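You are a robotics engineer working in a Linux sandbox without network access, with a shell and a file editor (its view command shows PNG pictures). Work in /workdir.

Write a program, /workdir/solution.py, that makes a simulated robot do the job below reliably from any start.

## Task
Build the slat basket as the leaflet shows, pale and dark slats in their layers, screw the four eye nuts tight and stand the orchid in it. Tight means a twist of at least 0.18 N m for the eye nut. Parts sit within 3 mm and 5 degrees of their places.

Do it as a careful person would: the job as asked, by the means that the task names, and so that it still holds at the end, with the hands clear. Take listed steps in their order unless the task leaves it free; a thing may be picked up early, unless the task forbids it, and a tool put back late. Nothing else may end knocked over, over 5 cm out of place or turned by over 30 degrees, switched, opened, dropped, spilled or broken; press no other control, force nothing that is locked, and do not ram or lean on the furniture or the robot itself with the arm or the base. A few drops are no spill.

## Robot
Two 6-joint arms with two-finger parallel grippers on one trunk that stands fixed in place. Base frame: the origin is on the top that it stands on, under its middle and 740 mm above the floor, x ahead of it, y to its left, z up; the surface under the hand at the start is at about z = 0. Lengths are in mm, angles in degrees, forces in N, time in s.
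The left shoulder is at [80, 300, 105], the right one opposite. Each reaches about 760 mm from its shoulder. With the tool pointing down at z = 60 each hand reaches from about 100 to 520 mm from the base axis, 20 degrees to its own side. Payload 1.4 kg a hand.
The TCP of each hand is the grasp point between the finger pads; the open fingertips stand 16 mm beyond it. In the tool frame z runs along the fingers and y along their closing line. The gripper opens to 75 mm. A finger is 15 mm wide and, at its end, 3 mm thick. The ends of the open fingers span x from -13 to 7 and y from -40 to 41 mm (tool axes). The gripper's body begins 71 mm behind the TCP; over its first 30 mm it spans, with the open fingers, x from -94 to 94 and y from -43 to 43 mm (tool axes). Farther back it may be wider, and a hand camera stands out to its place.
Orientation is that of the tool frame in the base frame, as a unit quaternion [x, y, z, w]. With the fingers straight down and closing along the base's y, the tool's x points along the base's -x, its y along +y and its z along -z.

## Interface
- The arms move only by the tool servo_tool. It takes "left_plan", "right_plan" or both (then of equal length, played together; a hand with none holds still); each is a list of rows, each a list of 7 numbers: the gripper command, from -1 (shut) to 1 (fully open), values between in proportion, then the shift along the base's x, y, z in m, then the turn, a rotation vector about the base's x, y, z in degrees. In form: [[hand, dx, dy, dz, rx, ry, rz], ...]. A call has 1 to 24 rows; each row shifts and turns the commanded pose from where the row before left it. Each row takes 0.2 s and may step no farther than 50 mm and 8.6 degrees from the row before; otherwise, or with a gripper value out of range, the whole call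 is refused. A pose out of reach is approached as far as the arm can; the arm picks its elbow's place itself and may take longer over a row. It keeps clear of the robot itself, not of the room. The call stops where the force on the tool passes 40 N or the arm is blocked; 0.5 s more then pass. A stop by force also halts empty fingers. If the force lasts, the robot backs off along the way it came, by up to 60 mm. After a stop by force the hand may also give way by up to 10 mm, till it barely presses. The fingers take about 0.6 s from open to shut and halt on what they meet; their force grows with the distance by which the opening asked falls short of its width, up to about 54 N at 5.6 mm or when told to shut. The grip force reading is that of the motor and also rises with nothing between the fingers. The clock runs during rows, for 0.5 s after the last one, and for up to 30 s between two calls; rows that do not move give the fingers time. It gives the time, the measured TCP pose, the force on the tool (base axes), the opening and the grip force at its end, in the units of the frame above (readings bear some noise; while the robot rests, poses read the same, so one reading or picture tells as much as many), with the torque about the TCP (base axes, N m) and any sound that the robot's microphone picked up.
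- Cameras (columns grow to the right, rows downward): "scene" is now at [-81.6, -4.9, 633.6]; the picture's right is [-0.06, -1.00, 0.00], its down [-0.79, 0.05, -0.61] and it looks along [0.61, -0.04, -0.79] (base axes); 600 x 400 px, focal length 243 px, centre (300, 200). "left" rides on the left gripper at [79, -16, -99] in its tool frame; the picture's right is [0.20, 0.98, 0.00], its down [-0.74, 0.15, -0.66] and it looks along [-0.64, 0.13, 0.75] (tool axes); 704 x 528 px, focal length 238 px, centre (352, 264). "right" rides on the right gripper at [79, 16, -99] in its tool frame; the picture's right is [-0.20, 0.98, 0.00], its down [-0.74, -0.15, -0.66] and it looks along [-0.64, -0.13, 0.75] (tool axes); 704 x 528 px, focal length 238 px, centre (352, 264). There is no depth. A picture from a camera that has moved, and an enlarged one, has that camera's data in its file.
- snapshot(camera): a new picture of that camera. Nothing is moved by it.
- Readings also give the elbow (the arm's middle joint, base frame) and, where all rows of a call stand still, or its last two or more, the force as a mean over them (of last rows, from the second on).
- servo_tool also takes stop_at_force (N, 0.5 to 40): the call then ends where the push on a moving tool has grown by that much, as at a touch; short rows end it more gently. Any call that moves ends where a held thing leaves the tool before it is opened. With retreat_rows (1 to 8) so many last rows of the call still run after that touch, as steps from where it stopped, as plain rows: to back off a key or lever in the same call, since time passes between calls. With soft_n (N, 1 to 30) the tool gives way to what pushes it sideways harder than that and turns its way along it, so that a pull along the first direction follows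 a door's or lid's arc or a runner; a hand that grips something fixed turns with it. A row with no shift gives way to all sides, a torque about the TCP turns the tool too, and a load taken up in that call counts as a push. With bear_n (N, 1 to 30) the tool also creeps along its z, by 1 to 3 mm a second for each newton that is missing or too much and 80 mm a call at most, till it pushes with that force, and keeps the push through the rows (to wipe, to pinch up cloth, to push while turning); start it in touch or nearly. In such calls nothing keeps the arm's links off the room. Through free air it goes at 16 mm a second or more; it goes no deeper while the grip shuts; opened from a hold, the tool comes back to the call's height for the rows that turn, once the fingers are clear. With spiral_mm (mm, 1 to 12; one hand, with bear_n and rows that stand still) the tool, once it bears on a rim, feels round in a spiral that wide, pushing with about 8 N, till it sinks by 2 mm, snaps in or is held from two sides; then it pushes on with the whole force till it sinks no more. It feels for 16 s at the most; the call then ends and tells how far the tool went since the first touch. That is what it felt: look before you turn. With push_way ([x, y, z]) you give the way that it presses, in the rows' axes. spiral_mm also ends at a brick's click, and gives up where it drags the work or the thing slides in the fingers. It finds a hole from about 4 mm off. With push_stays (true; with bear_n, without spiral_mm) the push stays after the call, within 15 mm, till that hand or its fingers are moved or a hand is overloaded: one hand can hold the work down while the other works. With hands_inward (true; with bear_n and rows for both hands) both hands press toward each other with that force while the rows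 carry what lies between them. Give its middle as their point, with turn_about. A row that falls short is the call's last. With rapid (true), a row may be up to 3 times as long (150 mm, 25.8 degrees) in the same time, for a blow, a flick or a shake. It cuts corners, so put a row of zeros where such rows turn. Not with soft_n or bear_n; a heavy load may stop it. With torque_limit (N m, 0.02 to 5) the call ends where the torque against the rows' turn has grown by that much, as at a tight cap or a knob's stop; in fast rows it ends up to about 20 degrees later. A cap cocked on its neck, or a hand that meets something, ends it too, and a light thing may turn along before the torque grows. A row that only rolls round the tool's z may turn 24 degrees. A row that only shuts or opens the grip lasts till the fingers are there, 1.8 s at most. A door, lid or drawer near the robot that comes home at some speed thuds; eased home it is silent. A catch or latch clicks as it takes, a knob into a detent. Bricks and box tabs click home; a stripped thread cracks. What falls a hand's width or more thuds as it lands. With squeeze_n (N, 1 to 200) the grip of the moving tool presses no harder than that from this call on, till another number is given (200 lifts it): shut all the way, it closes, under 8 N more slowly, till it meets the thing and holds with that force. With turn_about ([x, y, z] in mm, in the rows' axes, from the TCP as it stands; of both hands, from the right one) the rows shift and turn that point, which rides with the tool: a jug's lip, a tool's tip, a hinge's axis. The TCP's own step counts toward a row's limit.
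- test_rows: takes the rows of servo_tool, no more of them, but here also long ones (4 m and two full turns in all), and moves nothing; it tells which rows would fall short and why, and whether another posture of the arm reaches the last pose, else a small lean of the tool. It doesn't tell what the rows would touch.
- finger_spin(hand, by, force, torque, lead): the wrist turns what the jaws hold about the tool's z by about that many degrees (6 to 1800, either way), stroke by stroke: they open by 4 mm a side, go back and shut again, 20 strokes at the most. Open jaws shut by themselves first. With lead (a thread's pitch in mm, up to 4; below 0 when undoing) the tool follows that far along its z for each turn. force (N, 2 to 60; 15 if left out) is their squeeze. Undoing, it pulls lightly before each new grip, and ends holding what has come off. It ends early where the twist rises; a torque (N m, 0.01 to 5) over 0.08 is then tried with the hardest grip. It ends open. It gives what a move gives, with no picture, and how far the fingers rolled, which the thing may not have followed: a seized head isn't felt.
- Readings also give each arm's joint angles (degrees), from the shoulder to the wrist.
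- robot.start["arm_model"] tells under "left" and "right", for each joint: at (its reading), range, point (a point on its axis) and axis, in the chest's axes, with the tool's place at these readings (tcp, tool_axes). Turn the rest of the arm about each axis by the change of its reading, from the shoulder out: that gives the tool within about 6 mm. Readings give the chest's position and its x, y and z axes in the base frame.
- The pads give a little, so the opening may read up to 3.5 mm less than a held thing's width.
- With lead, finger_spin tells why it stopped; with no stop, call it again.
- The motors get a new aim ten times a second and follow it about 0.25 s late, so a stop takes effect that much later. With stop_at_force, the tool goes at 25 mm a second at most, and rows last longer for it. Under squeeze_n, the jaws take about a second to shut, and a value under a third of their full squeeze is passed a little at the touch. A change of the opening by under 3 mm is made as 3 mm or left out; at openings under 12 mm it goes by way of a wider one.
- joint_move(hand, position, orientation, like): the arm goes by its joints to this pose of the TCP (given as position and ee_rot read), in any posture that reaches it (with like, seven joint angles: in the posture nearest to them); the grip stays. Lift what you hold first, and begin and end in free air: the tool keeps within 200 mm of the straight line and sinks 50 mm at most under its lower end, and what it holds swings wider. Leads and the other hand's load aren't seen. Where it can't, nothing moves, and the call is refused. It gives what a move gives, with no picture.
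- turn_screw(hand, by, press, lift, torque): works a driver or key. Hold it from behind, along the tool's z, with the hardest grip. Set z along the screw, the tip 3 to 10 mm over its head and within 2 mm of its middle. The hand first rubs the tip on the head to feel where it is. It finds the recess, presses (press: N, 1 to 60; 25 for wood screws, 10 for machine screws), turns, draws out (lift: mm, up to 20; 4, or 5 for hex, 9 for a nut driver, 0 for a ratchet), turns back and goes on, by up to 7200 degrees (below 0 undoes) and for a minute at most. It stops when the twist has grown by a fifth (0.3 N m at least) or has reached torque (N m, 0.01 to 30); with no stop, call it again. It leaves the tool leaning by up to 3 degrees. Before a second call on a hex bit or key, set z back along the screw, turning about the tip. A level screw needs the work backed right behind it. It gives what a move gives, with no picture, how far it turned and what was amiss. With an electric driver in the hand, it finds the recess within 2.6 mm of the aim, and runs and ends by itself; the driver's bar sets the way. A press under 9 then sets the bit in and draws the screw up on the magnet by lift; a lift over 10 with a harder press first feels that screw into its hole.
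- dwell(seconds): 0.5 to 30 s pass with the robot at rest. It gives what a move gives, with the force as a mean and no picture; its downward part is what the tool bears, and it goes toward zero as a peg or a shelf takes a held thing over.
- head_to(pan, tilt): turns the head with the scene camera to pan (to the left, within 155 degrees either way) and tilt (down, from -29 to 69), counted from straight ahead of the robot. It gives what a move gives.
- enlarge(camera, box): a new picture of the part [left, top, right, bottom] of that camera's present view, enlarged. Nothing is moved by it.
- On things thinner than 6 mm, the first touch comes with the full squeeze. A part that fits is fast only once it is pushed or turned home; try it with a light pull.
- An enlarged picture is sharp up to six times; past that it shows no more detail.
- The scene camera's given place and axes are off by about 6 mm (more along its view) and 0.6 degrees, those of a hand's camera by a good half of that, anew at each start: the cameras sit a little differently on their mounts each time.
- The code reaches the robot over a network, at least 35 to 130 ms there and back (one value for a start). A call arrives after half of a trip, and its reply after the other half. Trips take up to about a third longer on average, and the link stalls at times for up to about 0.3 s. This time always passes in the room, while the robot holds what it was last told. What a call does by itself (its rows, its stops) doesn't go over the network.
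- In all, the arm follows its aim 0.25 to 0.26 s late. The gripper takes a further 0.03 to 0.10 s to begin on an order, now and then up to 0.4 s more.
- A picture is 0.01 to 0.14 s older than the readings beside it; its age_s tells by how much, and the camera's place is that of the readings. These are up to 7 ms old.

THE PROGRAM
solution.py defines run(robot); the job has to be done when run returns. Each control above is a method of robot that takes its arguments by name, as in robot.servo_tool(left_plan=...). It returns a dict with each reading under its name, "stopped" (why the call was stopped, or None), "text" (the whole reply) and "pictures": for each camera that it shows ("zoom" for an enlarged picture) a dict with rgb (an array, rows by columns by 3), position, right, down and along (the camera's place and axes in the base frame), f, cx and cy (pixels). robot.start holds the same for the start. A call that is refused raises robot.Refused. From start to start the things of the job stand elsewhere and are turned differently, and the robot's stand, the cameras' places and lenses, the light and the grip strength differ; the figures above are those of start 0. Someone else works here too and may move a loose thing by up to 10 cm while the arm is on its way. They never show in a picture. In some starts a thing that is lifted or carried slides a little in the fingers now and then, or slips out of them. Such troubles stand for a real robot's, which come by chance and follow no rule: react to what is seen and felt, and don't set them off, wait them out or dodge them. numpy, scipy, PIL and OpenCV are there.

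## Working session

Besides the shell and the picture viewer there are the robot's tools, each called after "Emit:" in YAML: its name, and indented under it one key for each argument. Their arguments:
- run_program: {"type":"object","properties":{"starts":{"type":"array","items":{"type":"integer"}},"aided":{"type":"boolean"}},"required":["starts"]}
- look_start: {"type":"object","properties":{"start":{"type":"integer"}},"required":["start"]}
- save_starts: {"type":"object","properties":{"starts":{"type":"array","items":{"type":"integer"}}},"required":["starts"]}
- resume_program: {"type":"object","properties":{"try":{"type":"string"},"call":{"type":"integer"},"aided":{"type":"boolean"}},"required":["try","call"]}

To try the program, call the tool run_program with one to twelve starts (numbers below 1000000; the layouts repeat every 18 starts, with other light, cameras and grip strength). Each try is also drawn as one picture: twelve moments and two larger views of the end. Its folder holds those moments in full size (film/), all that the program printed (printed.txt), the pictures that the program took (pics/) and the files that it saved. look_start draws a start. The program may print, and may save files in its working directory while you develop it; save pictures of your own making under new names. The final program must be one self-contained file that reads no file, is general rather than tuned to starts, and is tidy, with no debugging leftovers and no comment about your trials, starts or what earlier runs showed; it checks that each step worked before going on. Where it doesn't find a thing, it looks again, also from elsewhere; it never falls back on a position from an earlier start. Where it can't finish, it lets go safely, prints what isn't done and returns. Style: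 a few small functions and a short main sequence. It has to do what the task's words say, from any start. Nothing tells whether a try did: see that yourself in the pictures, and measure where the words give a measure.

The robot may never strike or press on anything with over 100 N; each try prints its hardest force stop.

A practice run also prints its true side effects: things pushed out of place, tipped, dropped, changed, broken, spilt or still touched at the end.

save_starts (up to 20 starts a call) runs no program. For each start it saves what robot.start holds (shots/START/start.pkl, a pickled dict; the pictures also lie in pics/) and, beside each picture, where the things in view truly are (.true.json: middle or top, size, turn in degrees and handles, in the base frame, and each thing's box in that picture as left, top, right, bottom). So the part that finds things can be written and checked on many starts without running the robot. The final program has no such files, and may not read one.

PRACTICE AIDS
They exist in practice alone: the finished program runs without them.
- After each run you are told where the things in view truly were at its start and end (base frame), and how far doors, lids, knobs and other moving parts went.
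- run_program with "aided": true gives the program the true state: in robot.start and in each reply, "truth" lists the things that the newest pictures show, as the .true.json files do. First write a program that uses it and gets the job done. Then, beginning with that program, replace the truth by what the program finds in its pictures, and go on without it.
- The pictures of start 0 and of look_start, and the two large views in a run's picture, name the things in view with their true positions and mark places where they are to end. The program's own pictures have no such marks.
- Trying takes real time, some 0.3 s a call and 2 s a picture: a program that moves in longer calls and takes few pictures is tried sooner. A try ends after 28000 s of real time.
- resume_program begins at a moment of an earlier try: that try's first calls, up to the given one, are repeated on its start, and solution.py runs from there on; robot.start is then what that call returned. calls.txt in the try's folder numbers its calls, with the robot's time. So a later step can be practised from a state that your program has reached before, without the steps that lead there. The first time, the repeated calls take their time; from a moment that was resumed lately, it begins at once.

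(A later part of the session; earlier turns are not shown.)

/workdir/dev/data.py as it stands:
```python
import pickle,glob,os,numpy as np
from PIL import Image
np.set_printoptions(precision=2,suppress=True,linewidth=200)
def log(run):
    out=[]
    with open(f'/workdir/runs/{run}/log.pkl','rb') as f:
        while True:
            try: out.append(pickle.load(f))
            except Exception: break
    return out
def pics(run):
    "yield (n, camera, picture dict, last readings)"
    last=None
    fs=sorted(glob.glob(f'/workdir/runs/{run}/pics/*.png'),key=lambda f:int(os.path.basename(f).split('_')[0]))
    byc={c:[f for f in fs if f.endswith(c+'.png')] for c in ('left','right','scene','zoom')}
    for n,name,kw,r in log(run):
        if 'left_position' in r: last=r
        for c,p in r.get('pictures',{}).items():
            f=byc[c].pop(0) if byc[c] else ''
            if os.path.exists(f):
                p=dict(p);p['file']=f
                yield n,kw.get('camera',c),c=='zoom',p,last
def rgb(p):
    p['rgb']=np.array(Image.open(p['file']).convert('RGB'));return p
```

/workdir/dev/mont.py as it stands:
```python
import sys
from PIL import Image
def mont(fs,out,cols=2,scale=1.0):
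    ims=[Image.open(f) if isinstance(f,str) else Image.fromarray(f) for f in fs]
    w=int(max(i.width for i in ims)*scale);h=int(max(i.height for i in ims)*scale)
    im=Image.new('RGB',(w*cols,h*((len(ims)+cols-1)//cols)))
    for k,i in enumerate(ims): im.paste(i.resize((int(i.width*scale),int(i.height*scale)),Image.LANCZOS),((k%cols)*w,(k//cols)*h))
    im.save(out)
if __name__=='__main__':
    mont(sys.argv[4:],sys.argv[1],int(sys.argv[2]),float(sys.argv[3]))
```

```bash
cd /workdir/dev; cat src/30_things.py
```

```text
# ---------------------------------------------------------------- the things of the job

SLAT, HOLE_RADIUS = np.array([0, 0, 0, 80.1, 8.85, 7.0]), 4.0
BOARD_TOP, ROD_PLACE, ROD_TOP, ROD_RADIUS, PITCH_OF_LAYERS = 7.8, 62.0, 128.8, 2.8, 14.0
FLOOR_TOP = BOARD_TOP + 2 * PITCH_OF_LAYERS
RODS = grid((-ROD_PLACE, ROD_PLACE), (-ROD_PLACE, ROD_PLACE), [ROD_TOP])
JIG_BOXES = np.array(
    [[0, 0, BOARD_TOP / 2, 108.1, 108.1, BOARD_TOP / 2, PALE]]
    + [[a * 79.7, b * 63.1, BOARD_TOP + 6, 7, 18.1, 6, PALE] for a in (-1, 1) for b in (-1, 1)]
    + [[a * 63.3, b * 88.2, BOARD_TOP + 6, 23.3, 7, 6, PALE] for a in (-1, 1) for b in (-1, 1)]
    + [[a * ROD_PLACE, 0, BOARD_TOP + 7, 8.8, 80.2, 7, DARK] for a in (-1, 1)]
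    + [[0, b * 27, FLOOR_TOP - 7, 70.5, 6.6, 7, DARK] for b in (-1, 0, 1)])
BASE_BOXES_FROM = 9
HOLES = grid((-ROD_PLACE, ROD_PLACE), [0], [SLAT[5]])
THREADS = [(rod - [0, 0, 16], rod - [0, 0, 2], ROD_RADIUS) for rod in RODS]
RING, TUBE, COLLAR, COLLAR_TOP, NUT_FOOT = 11.0, 3.0, 9.0, -15.0, -25.0  # heights from the ring's middle
POT_FOOT, POT_WAIST, POT_HEIGHT, ORCHID_HEIGHT = 22.3, 23.5, 72.0, 146.0
WELL_SEEN, POORLY_SEEN = 0.55, 0.3  # scores of sightings


def nut_distance(P):
    """How far points in an eye nut's frame lie outside of it."""
    x, y, z = np.moveaxis(P, -1, 0)
    ring = np.hypot(np.hypot(x, z) - RING, y) - TUBE
    side = np.hypot(x, y) - COLLAR + np.maximum(z - COLLAR_TOP, 0)
    return np.minimum(ring, np.maximum(side, np.maximum(NUT_FOOT - z, z - COLLAR_TOP - 3.5)))


def pot_edges(view, X):
    eye = inv(X)[:3, 3]
    return plain_outline(view, X, np.r_[cone_rims((0, 0, 2), (0, 0, 52), (POT_FOOT, POT_WAIST), eye, 16),
                                        end_rims(POT_FOOT, 0, -1, eye)], BLACK, LIGHT)


def leaf(rank, azimuth):
    """The outline of one of the orchid's leaves: ribbons that bend outward, the lowest the most, in a flat fan."""
    t = np.linspace(0, 1, 7)
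    edge = np.c_[3 + (38 - 5.4 * rank) * t ** 1.6, 13.6 * np.sqrt(t - t * t), 69 + (43.6 + 5.7 * rank) * t ** 0.76]
    return np.r_[edge, edge[::-1] * [1, -1, 1]] @ rz(azimuth * DEG).T


LEAVES = np.array([leaf(*each) for each in enumerate((15, 185, -13, 159, -2, 184))])


def collar_edges(view, X):
    """The upper rim of a nut's collar, but for the part behind the ring."""
    out = circle(1, 0, 60)
    out = out[out[:, :2] @ unit(inv(X)[:2, 3]) > -0.5]
    return plain_outline(view, X, np.stack([COLLAR * out + [0, 0, COLLAR_TOP], np.cross(AXES[2], out), out], 1), GREY)


class Kind:
    """A sort of loose thing in one pose of rest; inside are points on it at rest, outside points on the bench round it."""

    def __init__(self, name, tone, edges, box, rest, inside, outside):
        self.name, self.tone, self.edges, self.box, self.rest = name, tone, edges, np.array(box, float), rest
        self.inside, self.outside = inside, outside
        self.skin = self.box[:3] + grid(*(np.linspace(-half, half, 2 + int(half / 4)) for half in self.box[3:]))

    def likeness(self, view, P):
        uv = view.spots(P)
        return np.where(view.shows(uv), view.tone(self.tone, uv), 0.4).astype(np.float32)

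    def closely(self, view, T):
        """The pose from a close view, in which even the bench's height may be found a little off."""
        return T

    def in_hand(self, view, T):
        return Fit(view, T, self.edges, spread([4, 0.5, 2.5], [1, 2, 1]), (16, 12, 8, 5, 3))


class Outlined(Kind):
    """A kind that is found by its outline, after moves (along, across, yaw) have been tried from a likely spot."""

    slack = 4.0  # how far off the best of the moves may be

    def __init__(self, moves, *rest):
        super().__init__(*rest)
        self.moves = moves

    def find(self, view, spot):
        """The resting pose near this spot that agrees best with the picture, and how well."""
        along, across, yaw = self.moves.T[..., None]

        def likeness(P):
            flat = spot[0] + 1j * spot[1] + np.exp(1j * yaw) * (P[:, 0] + along + 1j * (P[:, 1] + across))
            return self.likeness(view, np.dstack([flat.real, flat.imag, np.broadcast_to(P[:, 2], flat.shape)])).mean(1)

        scores = likeness(self.inside) - likeness(self.outside)
        along, across, yaw = self.moves[scores.argmax()]
        guess = level(spot[0], spot[1], 0, yaw) @ shift(along, across) @ self.rest
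        if scores.max() < 0.45:
            return guess, 0.0
        reach = np.clip(self.slack * view.f / apart(view.pose, guess), 3, 16)
        fit = Fit(view, guess, self.edges, resting(guess), (reach, reach, max(reach / 2, 2), 2))
        return fit.pose, scores.max() * fit.share * (fit.share > 0.5)


class Orchids(Outlined):
    """The pot tells where an orchid stands, and the leaves how it is turned."""

    slack = 10.0

    def by_leaves(self, view, T):
        """The pose turned till the leaves and the green of the picture cover each other best, and how well they do."""
        box = view.spots(apply(T, corners(np.array([0, 0, 105, 48, 48, 45])))).clip(0, view.hidden.shape[::-1]).astype(int)
        window = tuple(slice(*span) for span in zip(box.min(0)[::-1], box.max(0)[::-1]))
        green, shown = view.like[window][..., LEAF], view.hidden[window] == 0

        def cover(X):
            drawn = np.zeros(np.add(shown.shape, 1), np.uint8)
            for spots in view.spots(apply(X, LEAVES)) - box.min(0):
                cv2.fillPoly(drawn, [np.int32(8 * spots.clip(-9999, 9999))], 1, shift=3)
            return (drawn[:-1, :-1] * green)[shown].sum() / (np.maximum(drawn[:-1, :-1], green)[shown].sum() + 50)

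        return max(((X, cover(X)) for X in (T @ level(0, 0, 0, turn * DEG) for turn in range(0, 360, 2))), key=lambda x: x[1])

    def find(self, view, spot):
        T, score = super().find(view, spot)
        T, cover = self.by_leaves(view, T) if score else (T, 0.0)
        score += cover / 3
        return T, score * (score > WELL_SEEN)

    def in_hand(self, view, T):
        return Fit(view, T, self.edges, spread([3, 3, 1.2], [2, 2, 1]), (16, 12, 8, 5, 3))


class FallenOrchids(Orchids):
    """Lying down, it is told by pot and leaves together, and how it has rolled does not matter."""

    def likeness(self, view, P):
        return np.minimum(super().likeness(view, P) + view.tone(LEAF, view.spots(P)), 1)

    def by_leaves(self, view, T):
        return T, super().by_leaves(view, T)[1]


class Slats(Outlined):
    """From near by, a slat's ends are often out of view, and its holes tell where it is along its length."""

    def close_edges(self, view, X):
        sides, out = box_rims(SLAT, inv(X)[:3, 3], 2.5, 2.0 / view.f), circle(1, 0, 28)
        holes = [np.stack([hole + HOLE_RADIUS * out, np.cross(AXES[2], out), -out], 1) for hole in HOLES]
        return plain_outline(view, X, np.concatenate([sides, *holes]), self.tone,
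                             np.repeat([ANY, SHADE], [len(sides), 2 * len(out)]))

    def onto_holes(self, view, T, reach=30):
        """The pose slid along the slat to where its holes fall best on dark spots in the wood."""
        slides = np.arange(-reach, reach + 0.1, 1.0)
        inner, outer = (view.spots(apply(T, slides[:, None, None, None] * AXES[0] + HOLES[:, None] + circle(r, 0, 10)))
                        for r in (HOLE_RADIUS - 1.5, HOLE_RADIUS + 1.8))
        darker = np.clip(view.tone(SHADE, inner) - view.tone(SHADE, outer), -0.3, 0.3) * view.tone(self.tone, outer)
        scores = (darker * view.shows(inner) * view.shows(outer)).mean(-1).sum(-1)
        return T @ shift(slides[scores.argmax()] * (scores.max() > 0.1))

    def closely(self, view, T):
        return Fit(view, self.onto_holes(view, T), self.close_edges, resting(T, height=3.0), (6, 4, 3, 2)).pose

    def in_hand(self, view, T):
        fits = [Fit(view, self.onto_holes(view, T @ pose(ry(pitch * DEG))), self.close_edges,
                    spread([4, 0.3, 2.5], [0.5, 3, 0.3]), (16, 12, 8, 5, 3)) for pitch in (0, -8, 8, -16, 16)]
        return max(fits, key=lambda fit: fit.count * (fit.share - 0.5))


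def nut_votes(T, eye, P):
    """For the rays through the points P: where a nut at T looks grey (+) and where what lies round it shows (-).

    What faces the bench mirrors it and tells nothing."""
    P = apply(inv(T), P)
    rays = unit(P - apply(inv(T), eye))
    along = (P[..., None, :] + np.arange(-21, 22, 1.4)[:, None] * rays[..., None, :]).astype(np.float32)
    gaps = nut_distance(along)
    hit = np.take_along_axis(along, (gaps < 0).argmax(-1)[..., None, None], -2)
    normal = unit(nut_distance(hit + 0.3 * AXES) - nut_distance(hit - 0.3 * AXES))
    upward = (rays - 2 * (rays * normal).sum(-1, keepdims=True) * normal) @ T[2, :3] > -0.2
    grey, around = (gaps.min(-1) < 0) & upward, (gaps.min(-1) > 0) & (gaps.min(-1) < 5)
    return (grey / max(grey.sum(), 1) - 1.5 * around / around.sum()).astype(np.float32)


class Nuts(Kind):
    def find(self, view, spot):
        """The resting pose near this spot that agrees best with the picture, and how well."""
        middle = apply(self.rest, self.box[:3])
        starts = [shift(*(view.ground(view.spots(spot), middle[2] + above) - middle)[:2]) @ self.rest for above in (0, 12)]
        T, score = max((self.match(view, T, 3.0, 8, range(0, 360, 30)) for T in starts), key=lambda found: found[1])
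        for least, cell, reach, turns in ((0.27, 2.5, 3, range(0, 360, 15)), (0.38, 1.0, 4, range(-12, 13, 4))):
            T, score = self.match(view, T, cell, reach, turns) if score > least else (T, 0.0)
        return T, score * (score > 0.44)

    def match(self, view, T, cell, reach, turns):
        """Try these turns about the vertical and shifts by up to reach cells across the line of sight."""
        eye, middle = view.pose[:3, 3], apply(T, self.box[:3])
        side = unit(np.cross(middle - eye, AXES[2]))
        ways, count = cell * np.array([side, unit(np.cross(middle - eye, side))]), int(24 / cell) + reach
        P = middle + np.dstack(np.mgrid[-count:count + 1, -count:count + 1]) @ ways
        poses = [level(*middle, turn * DEG) @ shift(*-middle) @ T for turn in turns]
        patch, window = self.likeness(view, P), P[reach:-reach, reach:-reach]
        scores = np.array([cv2.matchTemplate(patch, nut_votes(X, eye, window), cv2.TM_CCORR) for X in poses])
        weights = scores - scores.max() + 0.02
        near = np.argwhere(weights > 0)
        near = near[np.abs(near - np.unravel_index(scores.argmax(), scores.shape)).max(1) <= 2]
        k, *place = np.average(near, 0, weights[tuple(near.T)])
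        moved = view.ground(view.spots(middle + (np.array(place) - reach) @ ways), middle[2])
        return level(*moved, np.interp(k, range(len(turns)), turns) * DEG) @ shift(*-middle) @ T, scores.max()


def slat_kind(name, tone):
    beside = np.r_[grid(range(-60, 61, 24), (-21, 21), [7]), grid((-96, -91, 91, 96), [0], [7])]
    return Slats(grid(range(-72, 73, 6), (-4, 0, 4), np.arange(0, 180, 3) * DEG),
                 name, tone, lambda view, X: outline(view, X, np.r_[SLAT, tone][None], step=2.5),
                 SLAT, shift(z=7), grid(np.linspace(-76, 76, 10), (-5, 5), [7]), beside)


def nut_kind(rest):
    body = apply(rest, np.r_[circle(RING, 0, 10)[:, [0, 2, 1]], circle(5, -20, 4)])
    return Nuts("eye nut", GREY, collar_edges, [0, 0, -5.5, 14, 9, 19.5], rest, body, circle(27, 0, 12) + body.mean(0) * [1, 1, 0])


SLATS = {PALE: slat_kind("pale slat", PALE), DARK: slat_kind("dark slat", DARK)}
NUT_PARTS = ([0, 0, 0, 14, 4.5, 14], [0, 0, -19, 9, 9, 6])
FLAT_NUT = nut_kind(pose(ry(-102 * DEG) @ rz(90 * DEG), (0, 0, 5.3)))
EDGEWISE_NUT = nut_kind(pose(ry(-78 * DEG), (0, 0, RING + TUBE)))
UPRIGHT_NUT = nut_kind(shift(z=-NUT_FOOT))
ORCHID = Orchids(grid(range(-60, 61, 3), range(-60, 61, 3), [0]),
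                 "orchid", BLACK, pot_edges, [0, 0, ORCHID_HEIGHT / 2, 42, 30, ORCHID_HEIGHT / 2], pose(),
                 np.concatenate([circle(17, z, 6) for z in (3, 15, 30, 45)]),
                 np.concatenate([circle(r, z, 12) for r, z in ((28, 0), (36, 0), (33, 30))]))
FALLEN_ORCHID = FallenOrchids(grid(range(-6, 79, 6), range(-36, 37, 6), np.arange(0, 360, 10) * DEG),
                              "orchid", BLACK, pot_edges, ORCHID.box, pose(ry(-87 * DEG), (0, 0, POT_FOOT)),
                              np.r_[grid(range(-65, 0, 12), (-15, 0, 15), [24]), grid(range(-120, -84, 5), [0], [27])],
                              np.r_[grid(range(-72, 1, 18), (-37, 37), [24]), grid((22, 30), (-15, 0, 15), [24])])

STOCK = {"pale slat": 8, "dark slat": 6, "eye nut": 4, "orchid": 1}
AS_SUPPLIED = (*SLATS.values(), FLAT_NUT, ORCHID)
AS_BUILT = (*SLATS.values(), UPRIGHT_NUT, ORCHID)
KINDS = (*AS_SUPPLIED, EDGEWISE_NUT, UPRIGHT_NUT, FALLEN_ORCHID)


class Thing:
    def __init__(self, kind, T, score=1.0):
        self.kind, self.pose, self.score = kind, T, score
        self.failures, self.stays_free, self.on_its_side = 0, False, False

    def is_gone(self, view):
        """Whether a view shows the bare bench in its place."""
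        uv = view.spots(apply(self.pose @ inv(self.kind.rest), self.kind.inside))
        return np.mean(view.shows(uv) * (view.tone(TABLE, uv) - view.tone(BLACK, uv) > 0.6)) > 0.6

    def covers(self, point, margin):
        return (np.abs(apply(inv(self.pose), point) - self.kind.box[:3]) < self.kind.box[3:] + margin).all()

    def clashes(self, other):
        line = np.linspace(-1, 1, 9)[:, None] * AXES[0] * (other.kind.box[3] - 5) + other.kind.box[:3]
        return any(self.covers(point, 3) for point in apply(other.pose, line))


def merged(things):
    """The things without those that clash with one that was seen better."""
    kept = []
    for thing in sorted(things, key=lambda t: -t.score):
        if not any(other.clashes(thing) or thing.clashes(other) for other in kept):
            kept.append(thing)
    return kept


def likely_spots(view, tone, centre, radius, cell=3.0):
    """Places on the table where this tone stands out from its surroundings, the clearest first."""
    steps = np.arange(-radius, radius + 1, cell)
    P = np.dstack([*np.meshgrid(centre[0] + steps, centre[1] + steps), np.full((len(steps),) * 2, 7.0)])
    uv = view.spots(P)
    shown = view.shows(uv) & (np.linalg.norm(P - view.pose[:3, 3], axis=-1) < 2.4 * view.pose[2, 3])
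    like = np.where(shown, view.tone(tone, uv), 0).astype(np.float32)
    peak = cv2.GaussianBlur(like, (0, 0), 7 / cell) - cv2.GaussianBlur(like, (0, 0), 35 / cell)
    tops = (peak > 0.25) & (peak == cv2.dilate(peak, np.ones((11, 11))))
    return P[tops][np.argsort(-peak[tops])]


def resting(T, height=1.2):
    """The information, in a thing's own frame, that it rests on the table near the pose T."""
    axes = np.kron(np.eye(2), T[:3, :3])
    return axes.T @ spread([8, 8, height], [0.3, 0.3, 8]) @ axes


def on_the_bench(view, kind, T):
    """Whether the bench shows round a thing, as it does not round a drawing of it."""
    uv = view.spots(apply(T @ inv(kind.rest), kind.outside * [1.2, 1.2, 0]))
    return view.shows(uv) @ (view.tone(TABLE, uv) - 0.25) > 0


def sightings(view, kind, centre, radius):
    """The things of one kind that a view shows on the table round this centre."""
    found = []
    for spot in likely_spots(view, kind.tone, centre, radius)[:40]:
        if any(thing.covers(spot, 12) for thing in found):
            continue
        T, score = kind.find(view, spot)
        if score > 0 and on_the_bench(view, kind, T):
            found.append(Thing(kind, T, score))
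    return found
```

```bash
cd /workdir/dev; cat src/20_vision.py; cat inject.py; cat ed.py; cat mk.py
```

```text
# ---------------------------------------------------------------- pictures

TABLE, PALE, DARK, GREY, LEAF, BLACK, SHADE, LIGHT, ANY = range(9)
HUES = np.array([[0.0, 0.0], [0.29, 0.22], [0.45, 0.15], [0.11, -0.12], [-0.2, 0.6]], np.float32)


def chroma(rgb, blur=0.8):
    light = np.log(cv2.GaussianBlur(rgb.astype(np.float32), (0, 0), blur) + 4)
    return light[..., :2] - light[..., 1:]


def table_hue(rgb):
    """The hue of the table, which is the greenest large thing under a hand."""
    hue = chroma(rgb, 1.5)[:220].reshape(-1, 2)
    return np.median(hue[hue[:, 0] < np.percentile(hue[:, 0], 30) + 0.04], axis=0)


def given_pose(picture):
    axes = Rot.from_matrix(np.array([picture["right"], picture["down"], picture["along"]]).T)
    return pose(axes.as_matrix(), picture["position"])


def pixels(image, uv):
    flat = uv.reshape(-1, uv.shape[-2], 2).astype(np.float32)
    out = cv2.remap(image, flat[..., 0], flat[..., 1], cv2.INTER_LINEAR, borderMode=cv2.BORDER_REPLICATE)
    return out.reshape(uv.shape[:-1] + image.shape[2:])


class Lens:
    """A camera at its pose, and the parts of its picture that are hidden."""

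    def __init__(self, picture, camera):
        self.f, self.centre = picture["f"], np.array([picture["cx"], picture["cy"]]) - 0.5
        self.pose, self.hidden = camera, np.zeros(picture["rgb"].shape[:2], np.uint8)

    def project(self, P):
        return self.f * P[..., :2] / np.maximum(P[..., 2:], 1.0) + self.centre

    def spots(self, P):
        """Where points of the base frame lie in the picture."""
        return self.project(apply(inv(self.pose), P))

    def rays(self, uv):
        return np.concatenate([(uv - self.centre) / self.f, np.ones_like(uv[..., :1])], -1)

    def ground(self, uv, z):
        """Where the rays of these pixels come down to the height z."""
        rays = self.rays(np.asarray(uv, float)) @ self.pose[:3, :3].T
        return self.pose[:3, 3] + rays * (z - self.pose[2, 3]) / np.minimum(rays[..., 2:], -1e-3)

    def shows(self, uv, border=3):
        h, w = self.hidden.shape
        u, v = np.moveaxis(np.round(np.clip(uv, -1, 9999)).astype(int), -1, 0)
        inside = (u >= border) & (v >= border) & (u < w - border) & (v < h - border)
        return inside & (self.hidden[v.clip(0, h - 1), u.clip(0, w - 1)] == 0)

    def hide(self, points, margin=1.0):
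        """Leave out what the hull of these points covers, widened by a margin (mm)."""
        P = apply(inv(self.pose), points)
        P = P[P[:, 2] > 5]
        if len(P) > 2:
            hull = cv2.convexHull(np.clip(self.project(P), -9999, 9999).astype(np.int32))
            cv2.fillConvexPoly(self.hidden, hull, 1)
            cv2.polylines(self.hidden, [hull], True, 1, int(min(2 * margin * self.f / P[:, 2].mean(), 200)) + 3)


class View(Lens):
    """A picture, with each pixel's likeness to the table, the two woods, grey things, leaves and black mesh, and its shade."""

    def __init__(self, picture, camera, tint):
        super().__init__(picture, camera)
        self.rgb = picture["rgb"].astype(np.float32)
        hue = chroma(self.rgb) - tint
        far = np.stack([((hue[..., 0] - a) / 0.06) ** 2 + ((hue[..., 1] - b) / 0.09) ** 2 for a, b in HUES])
        like = np.exp(-0.5 * np.minimum(far - far.min(0), 40)).astype(np.float32)
        like, light = like / like.sum(0), self.rgb.mean(-1)
        table = np.median(np.append(light[like[TABLE] > 0.7], 90))
        mesh = cv2.GaussianBlur(cv2.morphologyEx(light, cv2.MORPH_OPEN, np.ones((5, 5))), (0, 0), 0.8) / table
        red = np.clip((self.rgb[..., 0] - self.rgb[..., 1]) / table / 0.08 - 0.5, 0, 1)
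        black, shade = np.clip((0.54 - mesh) / 0.2, 0, 1) * (1 - red) * (1 - like[LEAF]), -np.log(self.rgb[..., 0] + 8)
        self.like = np.dstack([*like, black, shade]).astype(np.float32)

    def lens(self):
        """The view without its picture, which takes much room."""
        lens = Lens({"f": self.f, "cx": 0, "cy": 0, "rgb": self.rgb}, self.pose)
        lens.centre, lens.hidden = self.centre, self.hidden
        return lens

    def tone(self, tone, uv):
        return pixels(self.like[..., tone], uv)


# ---------------------------------------------------------------- outlines
# A rim is a point on a body's outline, the outline's direction there and the way out of the body.

BEVEL = 1.0


def first_hit(boxes, eye, rays):
    """For each ray, the run to the first box (rows: middle, half size, tone) and that box's tone."""
    rays = np.where(np.abs(rays) < 1e-9, 1e-9, rays)[:, None]
    a, b = (boxes[:, :3] - boxes[:, 3:6] - eye) / rays, (boxes[:, :3] + boxes[:, 3:6] - eye) / rays
    near, far = np.minimum(a, b).max(-1), np.maximum(a, b).min(-1)
    near = np.where((near < far) & (far > 0), near, np.inf)
    run = near.min(1)
    return run, np.where(np.isfinite(run), boxes[near.argmin(1), 6], TABLE).astype(int)


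def rounded(core, way, hint, radius, eye):
    """The rims where the line of sight grazes a round edge about these core points."""
    out = unit(np.cross(way, core - eye))
    out = out * np.where((out * hint).sum(-1, keepdims=True) < 0, -1, 1)
    return np.stack([core + radius * out, np.broadcast_to(way, core.shape), out], 1)


def box_rims(box, eye, step, thin):
    """A box's outline, but for the edges behind a face that is seen under a thinner angle than this."""
    middle, half = box[:3], box[3:6] - BEVEL
    beyond = {(axis, sign): sign * (eye[axis] - middle[axis]) - half[axis] for axis in range(3) for sign in (-1, 1)}
    out, far = [np.zeros((0, 3, 3))], np.linalg.norm(eye - middle)
    for (axis, i, j), si, sj in itertools.product(itertools.permutations(range(3)), (-1, 1), (-1, 1)):
        if beyond[i, si] > 0 >= beyond[j, sj] and (j != 2 or 2 * half[j] * beyond[i, si] > thin * far ** 2):
            t = np.linspace(1.5 - half[axis], half[axis] - 1.5, max(3, int(2 * half[axis] / step)))
            corner = si * AXES[i] + sj * AXES[j]
            out.append(rounded(middle + corner * half + t[:, None] * AXES[axis], AXES[axis], corner, BEVEL, eye))
    return np.concatenate(out)


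def cone_rims(foot, top, radii, eye, count):
    """The two sides of an upright cylinder or slim cone."""
    core, side = np.linspace(foot, top, count), np.cross(AXES[2], np.subtract(foot, eye))
    return np.concatenate([rounded(core, AXES[2], s * side, np.linspace(*radii, count)[:, None], eye) for s in (-1, 1)])


def end_rims(radius, z, up, eye, count=36):
    """The round edge of a body's upper (up = 1) or lower (-1) end, where it is part of the outline."""
    out, core = circle(1, 0, count), circle(radius, z, count)
    keep = (((eye - core) * out).sum(1) > 0) != (up * (eye[2] - z) > 0)
    return rounded(core, np.cross(AXES[2], out), out + up * AXES[2], 0, eye)[keep]


def normals(view, X, rims):
    """Rims of a body at X (camera frame): their places, their pixels and their outward ways in the picture."""
    P = apply(X, rims[:, 0])
    uv = view.project(P)
    along, outward = (view.project(P + 0.1 * rims[:, k] @ X[:3, :3].T) - uv for k in (1, 2))
    n = unit(along[:, ::-1] * [1, -1])
    return P, uv, n * np.sign((n * outward).sum(1, keepdims=True))


def outline(view, X, boxes, posts=(), step=4.0, first=0):
    """The visible rims of boxes (from the first on) and grey posts at X, with the tones inside and outside of them."""
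    eye = inv(X)[:3, 3]
    parts = [(box_rims(box, eye, step, 4.0 / view.f), box[6]) for box in boxes[first:]]
    parts += [(cone_rims(foot, top, (radius, radius), eye, 7), GREY) for foot, top, radius in posts]
    rims = np.concatenate([r for r, _ in parts])
    inner = np.concatenate([np.full(len(r), tone, int) for r, tone in parts])
    P, uv, n = normals(view, X, rims)
    keep = (P[:, 2] > 20) & view.shows(uv) & (first_hit(boxes, eye, rims[:, 0] + 0.6 * rims[:, 2] - eye)[0] > 0.99)
    outer = [first_hit(boxes, eye, view.rays(uv + (s + 0.5 * view.f / P[:, 2:]) * n) @ X[:3, :3])[1] for s in (0.5, 3.0)]
    keep &= (outer[0] == outer[1]) & (outer[0] != inner)
    return rims[keep], inner[keep], outer[0][keep]


def plain_outline(view, X, rims, tone, outer=ANY):
    P = apply(X, rims[:, 0])
    keep = (P[:, 2] > 20) & view.shows(view.project(P))
    return rims[keep], np.full(keep.sum(), tone), np.broadcast_to(outer, len(rims))[keep]


def contrast(view, uv, n, inner, outer, offsets):
    """How well each rim's two tones meet at these offsets along its normal, from 0 to 1."""
    def tones(steps):
        return sum(pixels(view.like, uv[:, None] + (offsets + s)[:, None] * n[:, None]) for s in steps) / len(steps)

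    within, beyond, rows = tones((-1.2, -2.4)), tones((1.2, 2.4)), np.arange(len(uv))
    darker = (beyond - within)[..., SHADE] / 0.25
    other = np.select([outer[:, None] == each for each in (ANY, SHADE, LIGHT)],
                      [1 - beyond[rows, :, inner], darker.clip(0, 1), (-darker).clip(0, 1)],
                      beyond[rows, :, np.minimum(outer, GREY)])
    return within[rows, :, inner] * other


def match(view, uv, n, inner, outer, reach):
    """The offset of the picture's edge from each rim, and a weight for it."""
    offsets, near = np.arange(-reach, reach + 0.01, 0.5), np.arange(-2.5, 2.51, 0.25)
    good = contrast(view, uv, n, inner, outer, offsets)
    rough = offsets[(good * np.exp(-0.5 * (offsets / reach) ** 2)).argmax(1)]
    line = uv[:, None] + (rough[:, None] + near)[..., None] * n[:, None]
    change = pixels(view.rgb, line + 0.7 * n[:, None]) - pixels(view.rgb, line - 0.7 * n[:, None])
    on_table = (outer == TABLE) | (outer == ANY) & (view.tone(TABLE, line[:, -1]) > 0.5)
    slope = np.where((on_table & (inner < GREY))[:, None], change[..., 1] - change[..., 0], np.linalg.norm(change, axis=-1))
    slope = np.maximum(slope - 0.55 * slope.max(1, keepdims=True), 0) + 1e-9
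    offset = rough + (slope * near).sum(1) / slope.sum(1)
    return offset, good.max(1) * (good.max(1) > 0.25) * view.shows(uv + offset[:, None] * n)


class Fit:
    """A body moved from a guess till its edges lie on the picture's.

    prior is the information on the guess in the body's frame. Gives the pose, the information
    that the picture added, the number of rims in view and the share of them that was found."""

    def __init__(self, view, guess, edges, prior, reaches=(8, 4, 2)):
        start = X = inv(view.pose) @ guess
        self.gained, self.share, self.count = np.zeros((6, 6)), 0.0, 0
        for reach in reaches:
            rims, inner, outer = edges(view, X)
            if len(rims) < 8:
                self.share = 0.0
                break
            _, uv, n = normals(view, X, rims)
            offset, weight = match(view, uv, n, inner, outer, reach)
            for scale in reach * np.array([0.7, 0.4, 0.3, 0.3]):
                P = apply(X, rims[:, 0])
                miss = offset + ((uv - view.project(P)) * n).sum(1)
                g = view.f / P[:, 2:] * np.c_[n, -(n * P[:, :2]).sum(1) / P[:, 2]] @ X[:3, :3]
                J, w = np.c_[g, np.cross(rims[:, 0], g)], weight / (1 + (miss / scale) ** 2) ** 2
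                self.gained = J.T @ (w[:, None] * J)
                X = X @ nudge(np.linalg.solve(self.gained + prior, J.T @ (w * miss) - prior @ twist(inv(start) @ X)))
            self.share, self.count = np.mean((weight > 0) & (np.abs(miss) < 0.75 * reach)), len(rims)
        self.seen, self.pose = X, view.pose @ X


def best_fit(view, guesses, edges, prior, reaches=(8, 4, 2)):
    return max((Fit(view, guess, edges, prior, reaches) for guess in guesses), key=lambda fit: fit.share)


def slide(view, guess, edges, reach):
    """Swing a body about the camera by up to reach pixels, to where its outline falls best on the picture."""
    X = inv(view.pose) @ guess
    rims, inner, outer = edges(view, X)
    if len(rims) < 8:
        return guess
    some = slice(None, None, len(rims) // 250 + 1)
    _, uv, n = normals(view, X, rims[some])
    moves, rows = grid(*2 * [np.arange(-reach, reach + 1, 2.0)]), np.arange(len(uv))
    soft = cv2.GaussianBlur(view.like, (0, 0), 1.5)
    own = pixels(soft, (uv - 3 * n)[:, None] + moves)[rows, :, inner[some]]
    other = pixels(soft, (uv + 3 * n)[:, None] + moves)[rows, :, np.minimum(outer[some], GREY)]
    a, b = unit(view.rays(uv.mean(0) + np.array([[0, 0], moves[(own * other).sum(0).argmax()]])))
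    return view.pose @ nudge(np.r_[0, 0, 0, np.cross(a, b)]) @ X

# practice only: open the jaws for a moment during chosen carries, to practise the recovery
class Inject:
    due = None; arm = None; count = {}
    def plan(self, robot):
        self.rng = np.random.default_rng(int(abs(np.sum(robot.start['pictures']['scene']['rgb'].astype(np.int64)))) % 100000)
        self.chosen = {'slat': set(self.rng.choice(14, SLAT_DROPS, replace=False).tolist()), 'nut': set(self.rng.choice(8, NUT_DROPS, replace=False).tolist()),
                       'orchid': {0} if self.rng.uniform() < ORCHID_DROPS else set()}
        say('INJECT plan', self.chosen)
SLAT_DROPS, NUT_DROPS, ORCHID_DROPS = 1, 2, 0.8
INJ = Inject()
_pick_up = pick_up
def pick_up(site, move):
    ok = _pick_up(site, move); INJ.due = None
    if ok:
        k = move.source.kind.name.split()[-1]; INJ.count[k] = INJ.count.get(k, -1) + 1
        if INJ.count[k] in INJ.chosen[k]:
            INJ.due, INJ.arm = INJ.rng.uniform(0.3, 7.0), move.arm
    return ok
def servo_tool(**kw):
    call = Dev.__getattr__(DEV, 'servo_tool'); arm = INJ.arm
    if INJ.due is None or not arm.held or arm.hand + '_plan' not in kw: return call(**kw)
    key = arm.hand + '_plan'; rows = kw[key]; n = int(INJ.due / 0.2); INJ.due -= 0.2 * len(rows)
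    if n >= len(rows): return call(**kw)
    INJ.due = None
    g = 2 * (arm.held_width + 12) / 75 - 1
    call(**{key: rows[:n] + [[g] + r[1:] for r in rows[n:n + 2]] + [[g, 0, 0, 0, 0, 0, 0]] * (2 if n < 21 else 0)})
    r = dict(call(**{key: [[-1, 0, 0, 0, 0, 0, 0]] * 5})); r['stopped'] = 'injected drop'
    say('INJECT drop', DEV.name(arm.held[0]), r[arm.hand + '_position'], r[arm.hand + '_width'], r.get('sound'))
    return r
DEV.servo_tool = servo_tool
def run(robot):
    wrapped = DEV.wrap(robot); INJ.plan(robot)
    work(Site(wrapped), job())
def sub(f,a,b):
    f='/workdir/dev/'+f; s=open(f).read(); assert s.count(a)==1,(f,a,s.count(a)); open(f,'w').write(s.replace(a,b))
def span(f,a,b,new):
    "replace from the start of a to the start of b (or the end)"
    f='/workdir/dev/'+f; s=open(f).read(); assert s.count(a)==1,(f,a,s.count(a)); i=s.index(a); j=s.index(b,i+1) if b else len(s); open(f,'w').write(s[:i]+new+s[j:])
"""mk.py [main.py | --final | --lib]: build solution.py"""
import sys,glob,re,os
here=os.path.dirname(os.path.abspath(__file__))
def source(with_main=True):
    return ''.join(open(f).read() for f in sorted(glob.glob(here+'/src/*.py')) if with_main or 'main' not in f)
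def lib(): return source(False)+open(here+'/devlib.py').read()
if __name__=='__main__':
    a=sys.argv[1] if len(sys.argv)>1 else ''
    if a=='--final': s=''.join(l for l in source().splitlines(True) if not l.rstrip().endswith('#DBG'))
    else: s=source()+open(here+'/devlib.py').read()+(open(a).read() if a else '')
    compile(s,'solution.py','exec');open('/workdir/solution.py','w').write(s);print(len(s.splitlines()),'lines')
```

```bash
cd /workdir/dev; cat off.py; cat t.sh; cat go.py; ls /workdir; ls /workdir/tries 2>/dev/null | tail -30
```

```text
"""offline helpers"""
import sys; sys.path.insert(0,'/workdir/dev')
import mk, glob, json, time
from PIL import Image
exec(mk.lib())
from data import log, pics
from mont import mont
def R(run): return run if '_' in str(run) else os.path.basename(glob.glob(f'/workdir/runs/{int(run):03d}_*')[0])
def state(run,tag):
    fs=sorted(glob.glob(f'/workdir/runs/{run}/state_{tag}_*.pkl'),key=lambda f:int(f.split('_')[-1][:-4]))
    return DEV.load(None,fs[-1])
def each_view(run,ns=None):
    L=log(run);notes={n:kw for n,name,kw,r in L if name=='note:view'}
    for n,c,z,p,r in pics(run):
        if n in notes and (ns is None or n in ns):
            k=notes[n];p['rgb']=np.array(Image.open(p['file']).convert('RGB'));v=View(p,k['pose'],k['tint']);v.n=n;v.tool=k['tool'];v.hand=k['hand'];v.width=k['width']
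            for hull in hand_hulls(k['width']): v.hide(apply(k['tool'],hull),k['margin'])
            yield v
def views(run,ns=None): return {v.n:v for v in each_view(run,ns)}
def survey_views(run):
    K=[kw for n,name,kw,r in log(run) if name in ('note:views','note:survey')];H={n:h for k in K for n,h in zip(k['ns'],k['hidden'])}
    for v in each_view(run,H):
        v.hidden=np.unpackbits(H[v.n]).reshape(v.hidden.shape);yield v
def truth(i):
    T={}
    for f in glob.glob(f'/workdir/shots/{i%18}/pics/*.true.json'):
        for t in json.load(open(f))['things']: T[(t['name'],tuple(t['centre']))]=t
    return list(T.values())
def overlay(v,items=(),s=1,gamma=.75,hid=True):
    im=cv2.resize((255*(v.rgb/255)**gamma).astype(np.uint8),None,fx=s,fy=s,interpolation=cv2.INTER_CUBIC)
    if hid: cv2.drawContours(im,cv2.findContours(cv2.resize(v.hidden,None,fx=s,fy=s),cv2.RETR_LIST,cv2.CHAIN_APPROX_NONE)[0],-1,(0,200,255),1)
    for T,edges in items:
        X=inv(v.pose)@T;rims=edges(v,X)[0]
        for u,w in v.project(apply(X,rims[:,0])): cv2.circle(im,(int(((u+.5)*s-.5)*8),int(((w+.5)*s-.5)*8)),7,(255,0,255),-1,cv2.LINE_AA,3)
    return im
def mapimg(site,s=2):
    im=np.zeros(MAP_SIZE+(3,),np.uint8);im[site.seen>0]=(130,130,130);im[site.bare>0]=(100,120,100);im[site.bare>.3*site.seen]=(70,110,80);im[site.room[0]<0]=(200,60,60);im[site.room[1]<0]=(230,130,60)
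    out=(site.walls-MAP[...,:2]@WALL_WAYS.T).min(-1)<0;im[out]=im[out]//2+np.array([0,0,100],np.uint8)
    im=cv2.resize(im,None,fx=s,fy=s,interpolation=cv2.INTER_NEAREST)
    col={'pale slat':(255,255,0),'dark slat':(255,120,0),'eye nut':(0,255,255),'orchid':(255,0,255)}
    def box(T,b,c): cv2.polylines(im,[cv2.convexHull((((apply(T,corners(b))[:,:2]-MAP_CORNER)/CELL+.5)*s)[:,::-1].astype(np.int32))],True,c,1)
    for t in site.things: box(t.pose,t.kind.box,col[t.kind.name])
    box(site.jig,JIG_BOXES[0],(255,255,255))
    return np.ascontiguousarray(im[::-1,::-1])
def compare(site,i):
    out=[]
    for t in truth(i):
        c=[x for x in site.things if x.kind.name in t['name']]
        if not c: out.append(('MISS',t['name']));continue
        x=min(c,key=lambda x:np.linalg.norm(apply(x.pose,x.kind.box[:3])[:2]-t['centre'][:2]));out.append(np.linalg.norm(apply(x.pose,x.kind.box[:3])[:2]-t['centre'][:2]).round(1).item())
    return out
def drawnut(v,T,s=1,im=None):
    im=overlay(v,s=s) if im is None else im;ring=circle(1,0,48)[:,[0,2,1]]
    for P in (ring*14,ring*8,circle(9,-15,40),circle(9,-25,40)):
        cv2.polylines(im,[((v.spots(apply(T,P))+.5)*s*8-4).astype(np.int32)],True,(255,0,255),1,cv2.LINE_AA,3)
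    return im
def state_before(run,n):
    fs=[f for f in glob.glob(f'/workdir/runs/{run}/state_*.pkl') if int(f.split('_')[-1][:-4])<=n]
    return DEV.load(None,max(fs,key=lambda f:int(f.split('_')[-1][:-4])))
def label(im,t): cv2.putText(im,str(t),(5,22),0,.7,(255,255,0),2); return im
import re
def said(run):
    for l in open(f'/workdir/runs/{run}/say.txt'):
        m=re.match(r'\[(\d+) \S+ \S+\] (.*)',l)
        if m: yield int(m[1]),m[2]
def nums(s): return [float(x) for x in re.findall(r'-?\d+\.?\d*(?:e-?\d+)?',s)]
def vec(s): return [np.array(nums(x)) for x in re.findall(r'\[([^\[\]]*)\]',s)]
def carries(run):
    "per held slat: kind, nominal seat, measured seat, call of measure, [(call of sight, jig twist, basket twist)], probes, target"
    out=[];cur=None
    for n,l in said(run):
        if l.startswith('move'):
            mv=l;cur=None
        if l.startswith(' held') and 'slat' in mv and mv.endswith('True'):
            xz=vec(mv)[2]
            tilt=nums(mv.split(']')[-1])[0]
            g=min(GRIPS[SLATS[PALE]],key=lambda g:np.abs(g.tool[[0,2],3]-xz).sum()+.01*g.cost)
            cur=dict(kind=SLATS[PALE if 'pale' in mv else DARK],nominal=inv(g.tool),n=n,sights=[],probes=[],target=vec(mv)[1],hand=mv.split()[3],share=nums(l)[0])
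            cur['seat']=cur['nominal']@(nudge(vec(l)[0]*[1,1,1,DEG,DEG,DEG]) if cur['share']>.4 else np.eye(4));out.append(cur)
        if cur and l.startswith(' sight'): cur['sights'].append((n,*[v*[1,1,1,DEG,DEG,DEG] for v in vec(l)]))
        if cur and l.startswith(' probe'): cur['probes'].append((n,vec(l)[0],nums(l.split(']')[1])[0]))
        if l.startswith((' down','TROUBLE')): cur=None
    return out
def show(m): return m and f"{DEV.name(m.source.kind)} {m.arm.hand} cost {m.cost:.1f} ({m.take.cost:.1f},{m.give.cost:.1f}) {m.source.pose[:2,3].round()} -> {DEV.name(m.target.kind)} {m.target.pose[:3,3].round()} w {m.grip.width} tilt {np.arccos(-m.take.end[2,2])/DEG:.0f}/{np.arccos(-m.give.end[2,2])/DEG:.0f}"
def dry(site,kind,targets,n=5):
    for _ in range(n):
        t=time.time()
        try: m=plan(site,kind,targets)
        except Mishap as e: print('  MISHAP',e,round(time.time()-t)); return False
        print('  ',round(time.time()-t),'s',show(m),flush=True)
        if m.target in targets: return True
        site.things.remove(m.source.thing); site.things.append(Thing(m.target.kind,m.target.pose))
def orchid_targets(site): return [Spot(ORCHID, site.jig @ level(0, 0, FLOOR_TOP, yaw * DEG), rise=145, slant=0, cost=4 * (yaw != 90)) for yaw in (90, 60, 120, 30, 150, 0)]
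def replay(run,site,arm,a,b):
    "commanded tool poses (true joints) of each row in the calls a..b, starting from the reading before"
    last=None
    for n,name,kw,r in log(run):
        if name=='servo_tool' and a<=n<=b and arm.hand+'_plan' in kw:
            arm.reply=last; T=arm.read()
            for k,row in enumerate(kw[arm.hand+'_plan']):
                T=pose(Rot.from_rotvec(np.array(row[4:])*DEG).as_matrix()@T[:3,:3],T[:3,3]+1000*np.array(row[1:4]))
                yield n,k,arm.true_joints(ik(arm.hand,T))
        if 'left_position' in r: last=r
def truths(run):
    for n,name,kw,r in log(run):
        if r.get('truth'): yield n,r['truth']
def track(run,word,tol=6):
    last=None
    for n,tr in truths(run):
        for t in (tr['things'] if isinstance(tr,dict) else tr):
            if word in t['name']:
                if last is None or np.linalg.norm(np.subtract(t['centre'],last))>tol: print(n,np.round(t['centre']),t.get('turn'),end=' | '); last=t['centre']
    print()
#!/bin/bash
# t.sh RUN START FROM TO [drop pattern]
awk -v a=$3 -v b=$4 '/^\[[0-9]+ /{n=substr($1,2)+0; if(n>=a&&n<=b) print}' /workdir/runs/$(printf %03d $((10#$1)))_start$2/say.txt | grep -Ev "${5:-arrive|settle| sight|saved|stroke.*False}" | sed 's/ [0-9]*s [0-9]*r//; s/hand out of reach, approached as far as the arm can//; s/ Traceback.*//; s/(1 is at the shoulder)//' | cut -c1-${W:-150}
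"""go.py STATE CALL < body : dev build that resumes from a saved state"""
import sys,glob,textwrap,mk,os
st=glob.glob(sys.argv[1]);assert len(st)==1,st;st=os.path.abspath(st[0]);n=int(sys.argv[2]) if len(sys.argv)>2 else int(st.split('_')[-1][:-4])
s=mk.source()+open(mk.here+'/devlib.py').read()+f'''
def run(robot):
    robot = DEV.wrap(robot); DEV.n = {n}; site = DEV.load(robot, {st!r}); L, R = site.arms
    try:
{textwrap.indent(sys.stdin.read(),8*' ')}
    except Exception:
        say(traceback.format_exc()); print(traceback.format_exc()[-400:])
'''
compile(s,'solution.py','exec');open('/workdir/solution.py','w').write(s);print('resume at',n)
dev
pics
runs
shots
solution.py
start0
```

```bash
cd /workdir/dev; cat devlib.py
```

```text
import pickle, time as _time, os, traceback
np.set_printoptions(precision=2, suppress=True, linewidth=200)
class Dev:
    """development recorder"""
    n = 0; pics = 0; t = 0.0; f = None
    def wrap(self, robot):
        self._r = robot; self.start = robot.start; self.Refused = robot.Refused
        self.f = open('log.pkl', 'wb'); self.put('start', {}, robot.start); self.out = open('say.txt', 'w'); self.t0 = _time.time()
        return self
    def put(self, name, kw, r):
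        d = {k: v for k, v in r.items() if k != 'pictures'}
        d['pictures'] = {c: {k: v for k, v in p.items() if k != 'rgb'} for c, p in r.get('pictures', {}).items()}
        self.t = r.get('time', self.t)
        if self.f: pickle.dump((self.n, name, kw, d), self.f); self.f.flush()
    def view(self, arm, view):
        view.n = self.n
        self.put('note:view', dict(hand=arm.hand, pose=view.pose, tool=arm.where(), tint=arm.tint, width=float(arm.value('width')), margin=arm.mask_margin), {})
    def name(self, k): return {UPRIGHT_NUT: 'upright', EDGEWISE_NUT: 'edgewise', FALLEN_ORCHID: 'fallen'}.get(k, k.name)
    def note(self, name, **kw): self.put('note:' + name, kw, {})
    def tips(self, arm, bright, found):
        im = np.repeat(np.clip(bright, 0, 255)[..., None], 3, 2).astype(np.uint8)
        for p in found: cv2.circle(im, tuple(np.round(p).astype(int).tolist()), 2, (0, 0, 255), -1)
        cv2.imwrite(f'tips_{arm.hand}.jpg', im)
    def keep(self, name, views): self.note(name, ns=[v.n for v in views], hidden=[np.packbits(v.hidden) for v in views])
    def save(self, site, tag):
        nm = self.name
        def thing(t): return (nm(t.kind), t.pose, t.score, t.failures)
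        d = {k: v for k, v in site.__dict__.items() if k not in ('arms', 'calibration', 'things', 'built', 'dice', 'move', 'robot')}
        d['things'] = [thing(t) for t in site.things]; d['built'] = [(nm(k), T) for k, T in site.built]
        d['arms'] = [{k: (v if k != 'held' or v is None else (nm(v[0]), v[1])) for k, v in a.__dict__.items() if k != 'robot'} for a in site.arms]
        for a in d['arms']: a['reply'] = {k: v for k, v in a['reply'].items() if k != 'pictures'}; a['picture'] = dict(a['picture'], rgb=a['picture']['rgb'].shape)
        d['jig'] = site.jig; d['sights'] = [(a.hand, *r) for a, *r in site.calibration.sights]
        import gzip; pickle.dump(d, gzip.open(f'state_{tag}_{self.n}.pkl', 'wb', 1)); say('saved', tag, self.n)
    def load(self, robot, path):
        import gzip; d = pickle.load(gzip.open(path, 'rb')); kinds = {self.name(k): k for k in KINDS}
        site = Site.__new__(Site); site.arms = []; site.robot = robot; site.move = None
        for a in d.pop('arms'):
            arm = Arm.__new__(Arm); arm.__dict__.update(dict(sent=a['aim'], parked=PARKED, held_width=0.0), **a); arm.robot = robot; arm.picture['rgb'] = np.zeros(arm.picture['rgb'], np.uint8); site.arms.append(arm)
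            if arm.held: arm.held = (kinds[arm.held[0]], arm.held[1])
        by = {a.hand: a for a in site.arms}
        site.calibration = Calibration(site.arms); site.calibration.jig = d.pop('jig'); site.calibration.sights = [(by[h], *r) for h, *r in d.pop('sights')]
        site.things = []
        for k, T, s, f in d.pop('things'): site.things.append(Thing(kinds[k], T, s)); site.things[-1].failures = f
        site.built = [(kinds[k], T) for k, T in d.pop('built')]; site.dice = np.random.default_rng(1); site.__dict__.update(d)
        return site
    def __getattr__(self, name):
        if name.startswith('_') or name == 'out': raise AttributeError(name)
        fn = getattr(self._r, name)
        def call(**kw):
            self.n += 1
            r = fn(**kw); self.put(name, kw, r); return r
        return call
DEV = Dev()
def say(*a):
    s = ' '.join(str(round(float(x), 2)) if isinstance(x, (float, np.floating)) else str(x) for x in a)
    if hasattr(DEV, 'out'): print(f'[{DEV.n} {DEV.t:.0f}s {_time.time() - DEV.t0:.0f}r]', s, file=DEV.out, flush=True)
    else: print(s)
```

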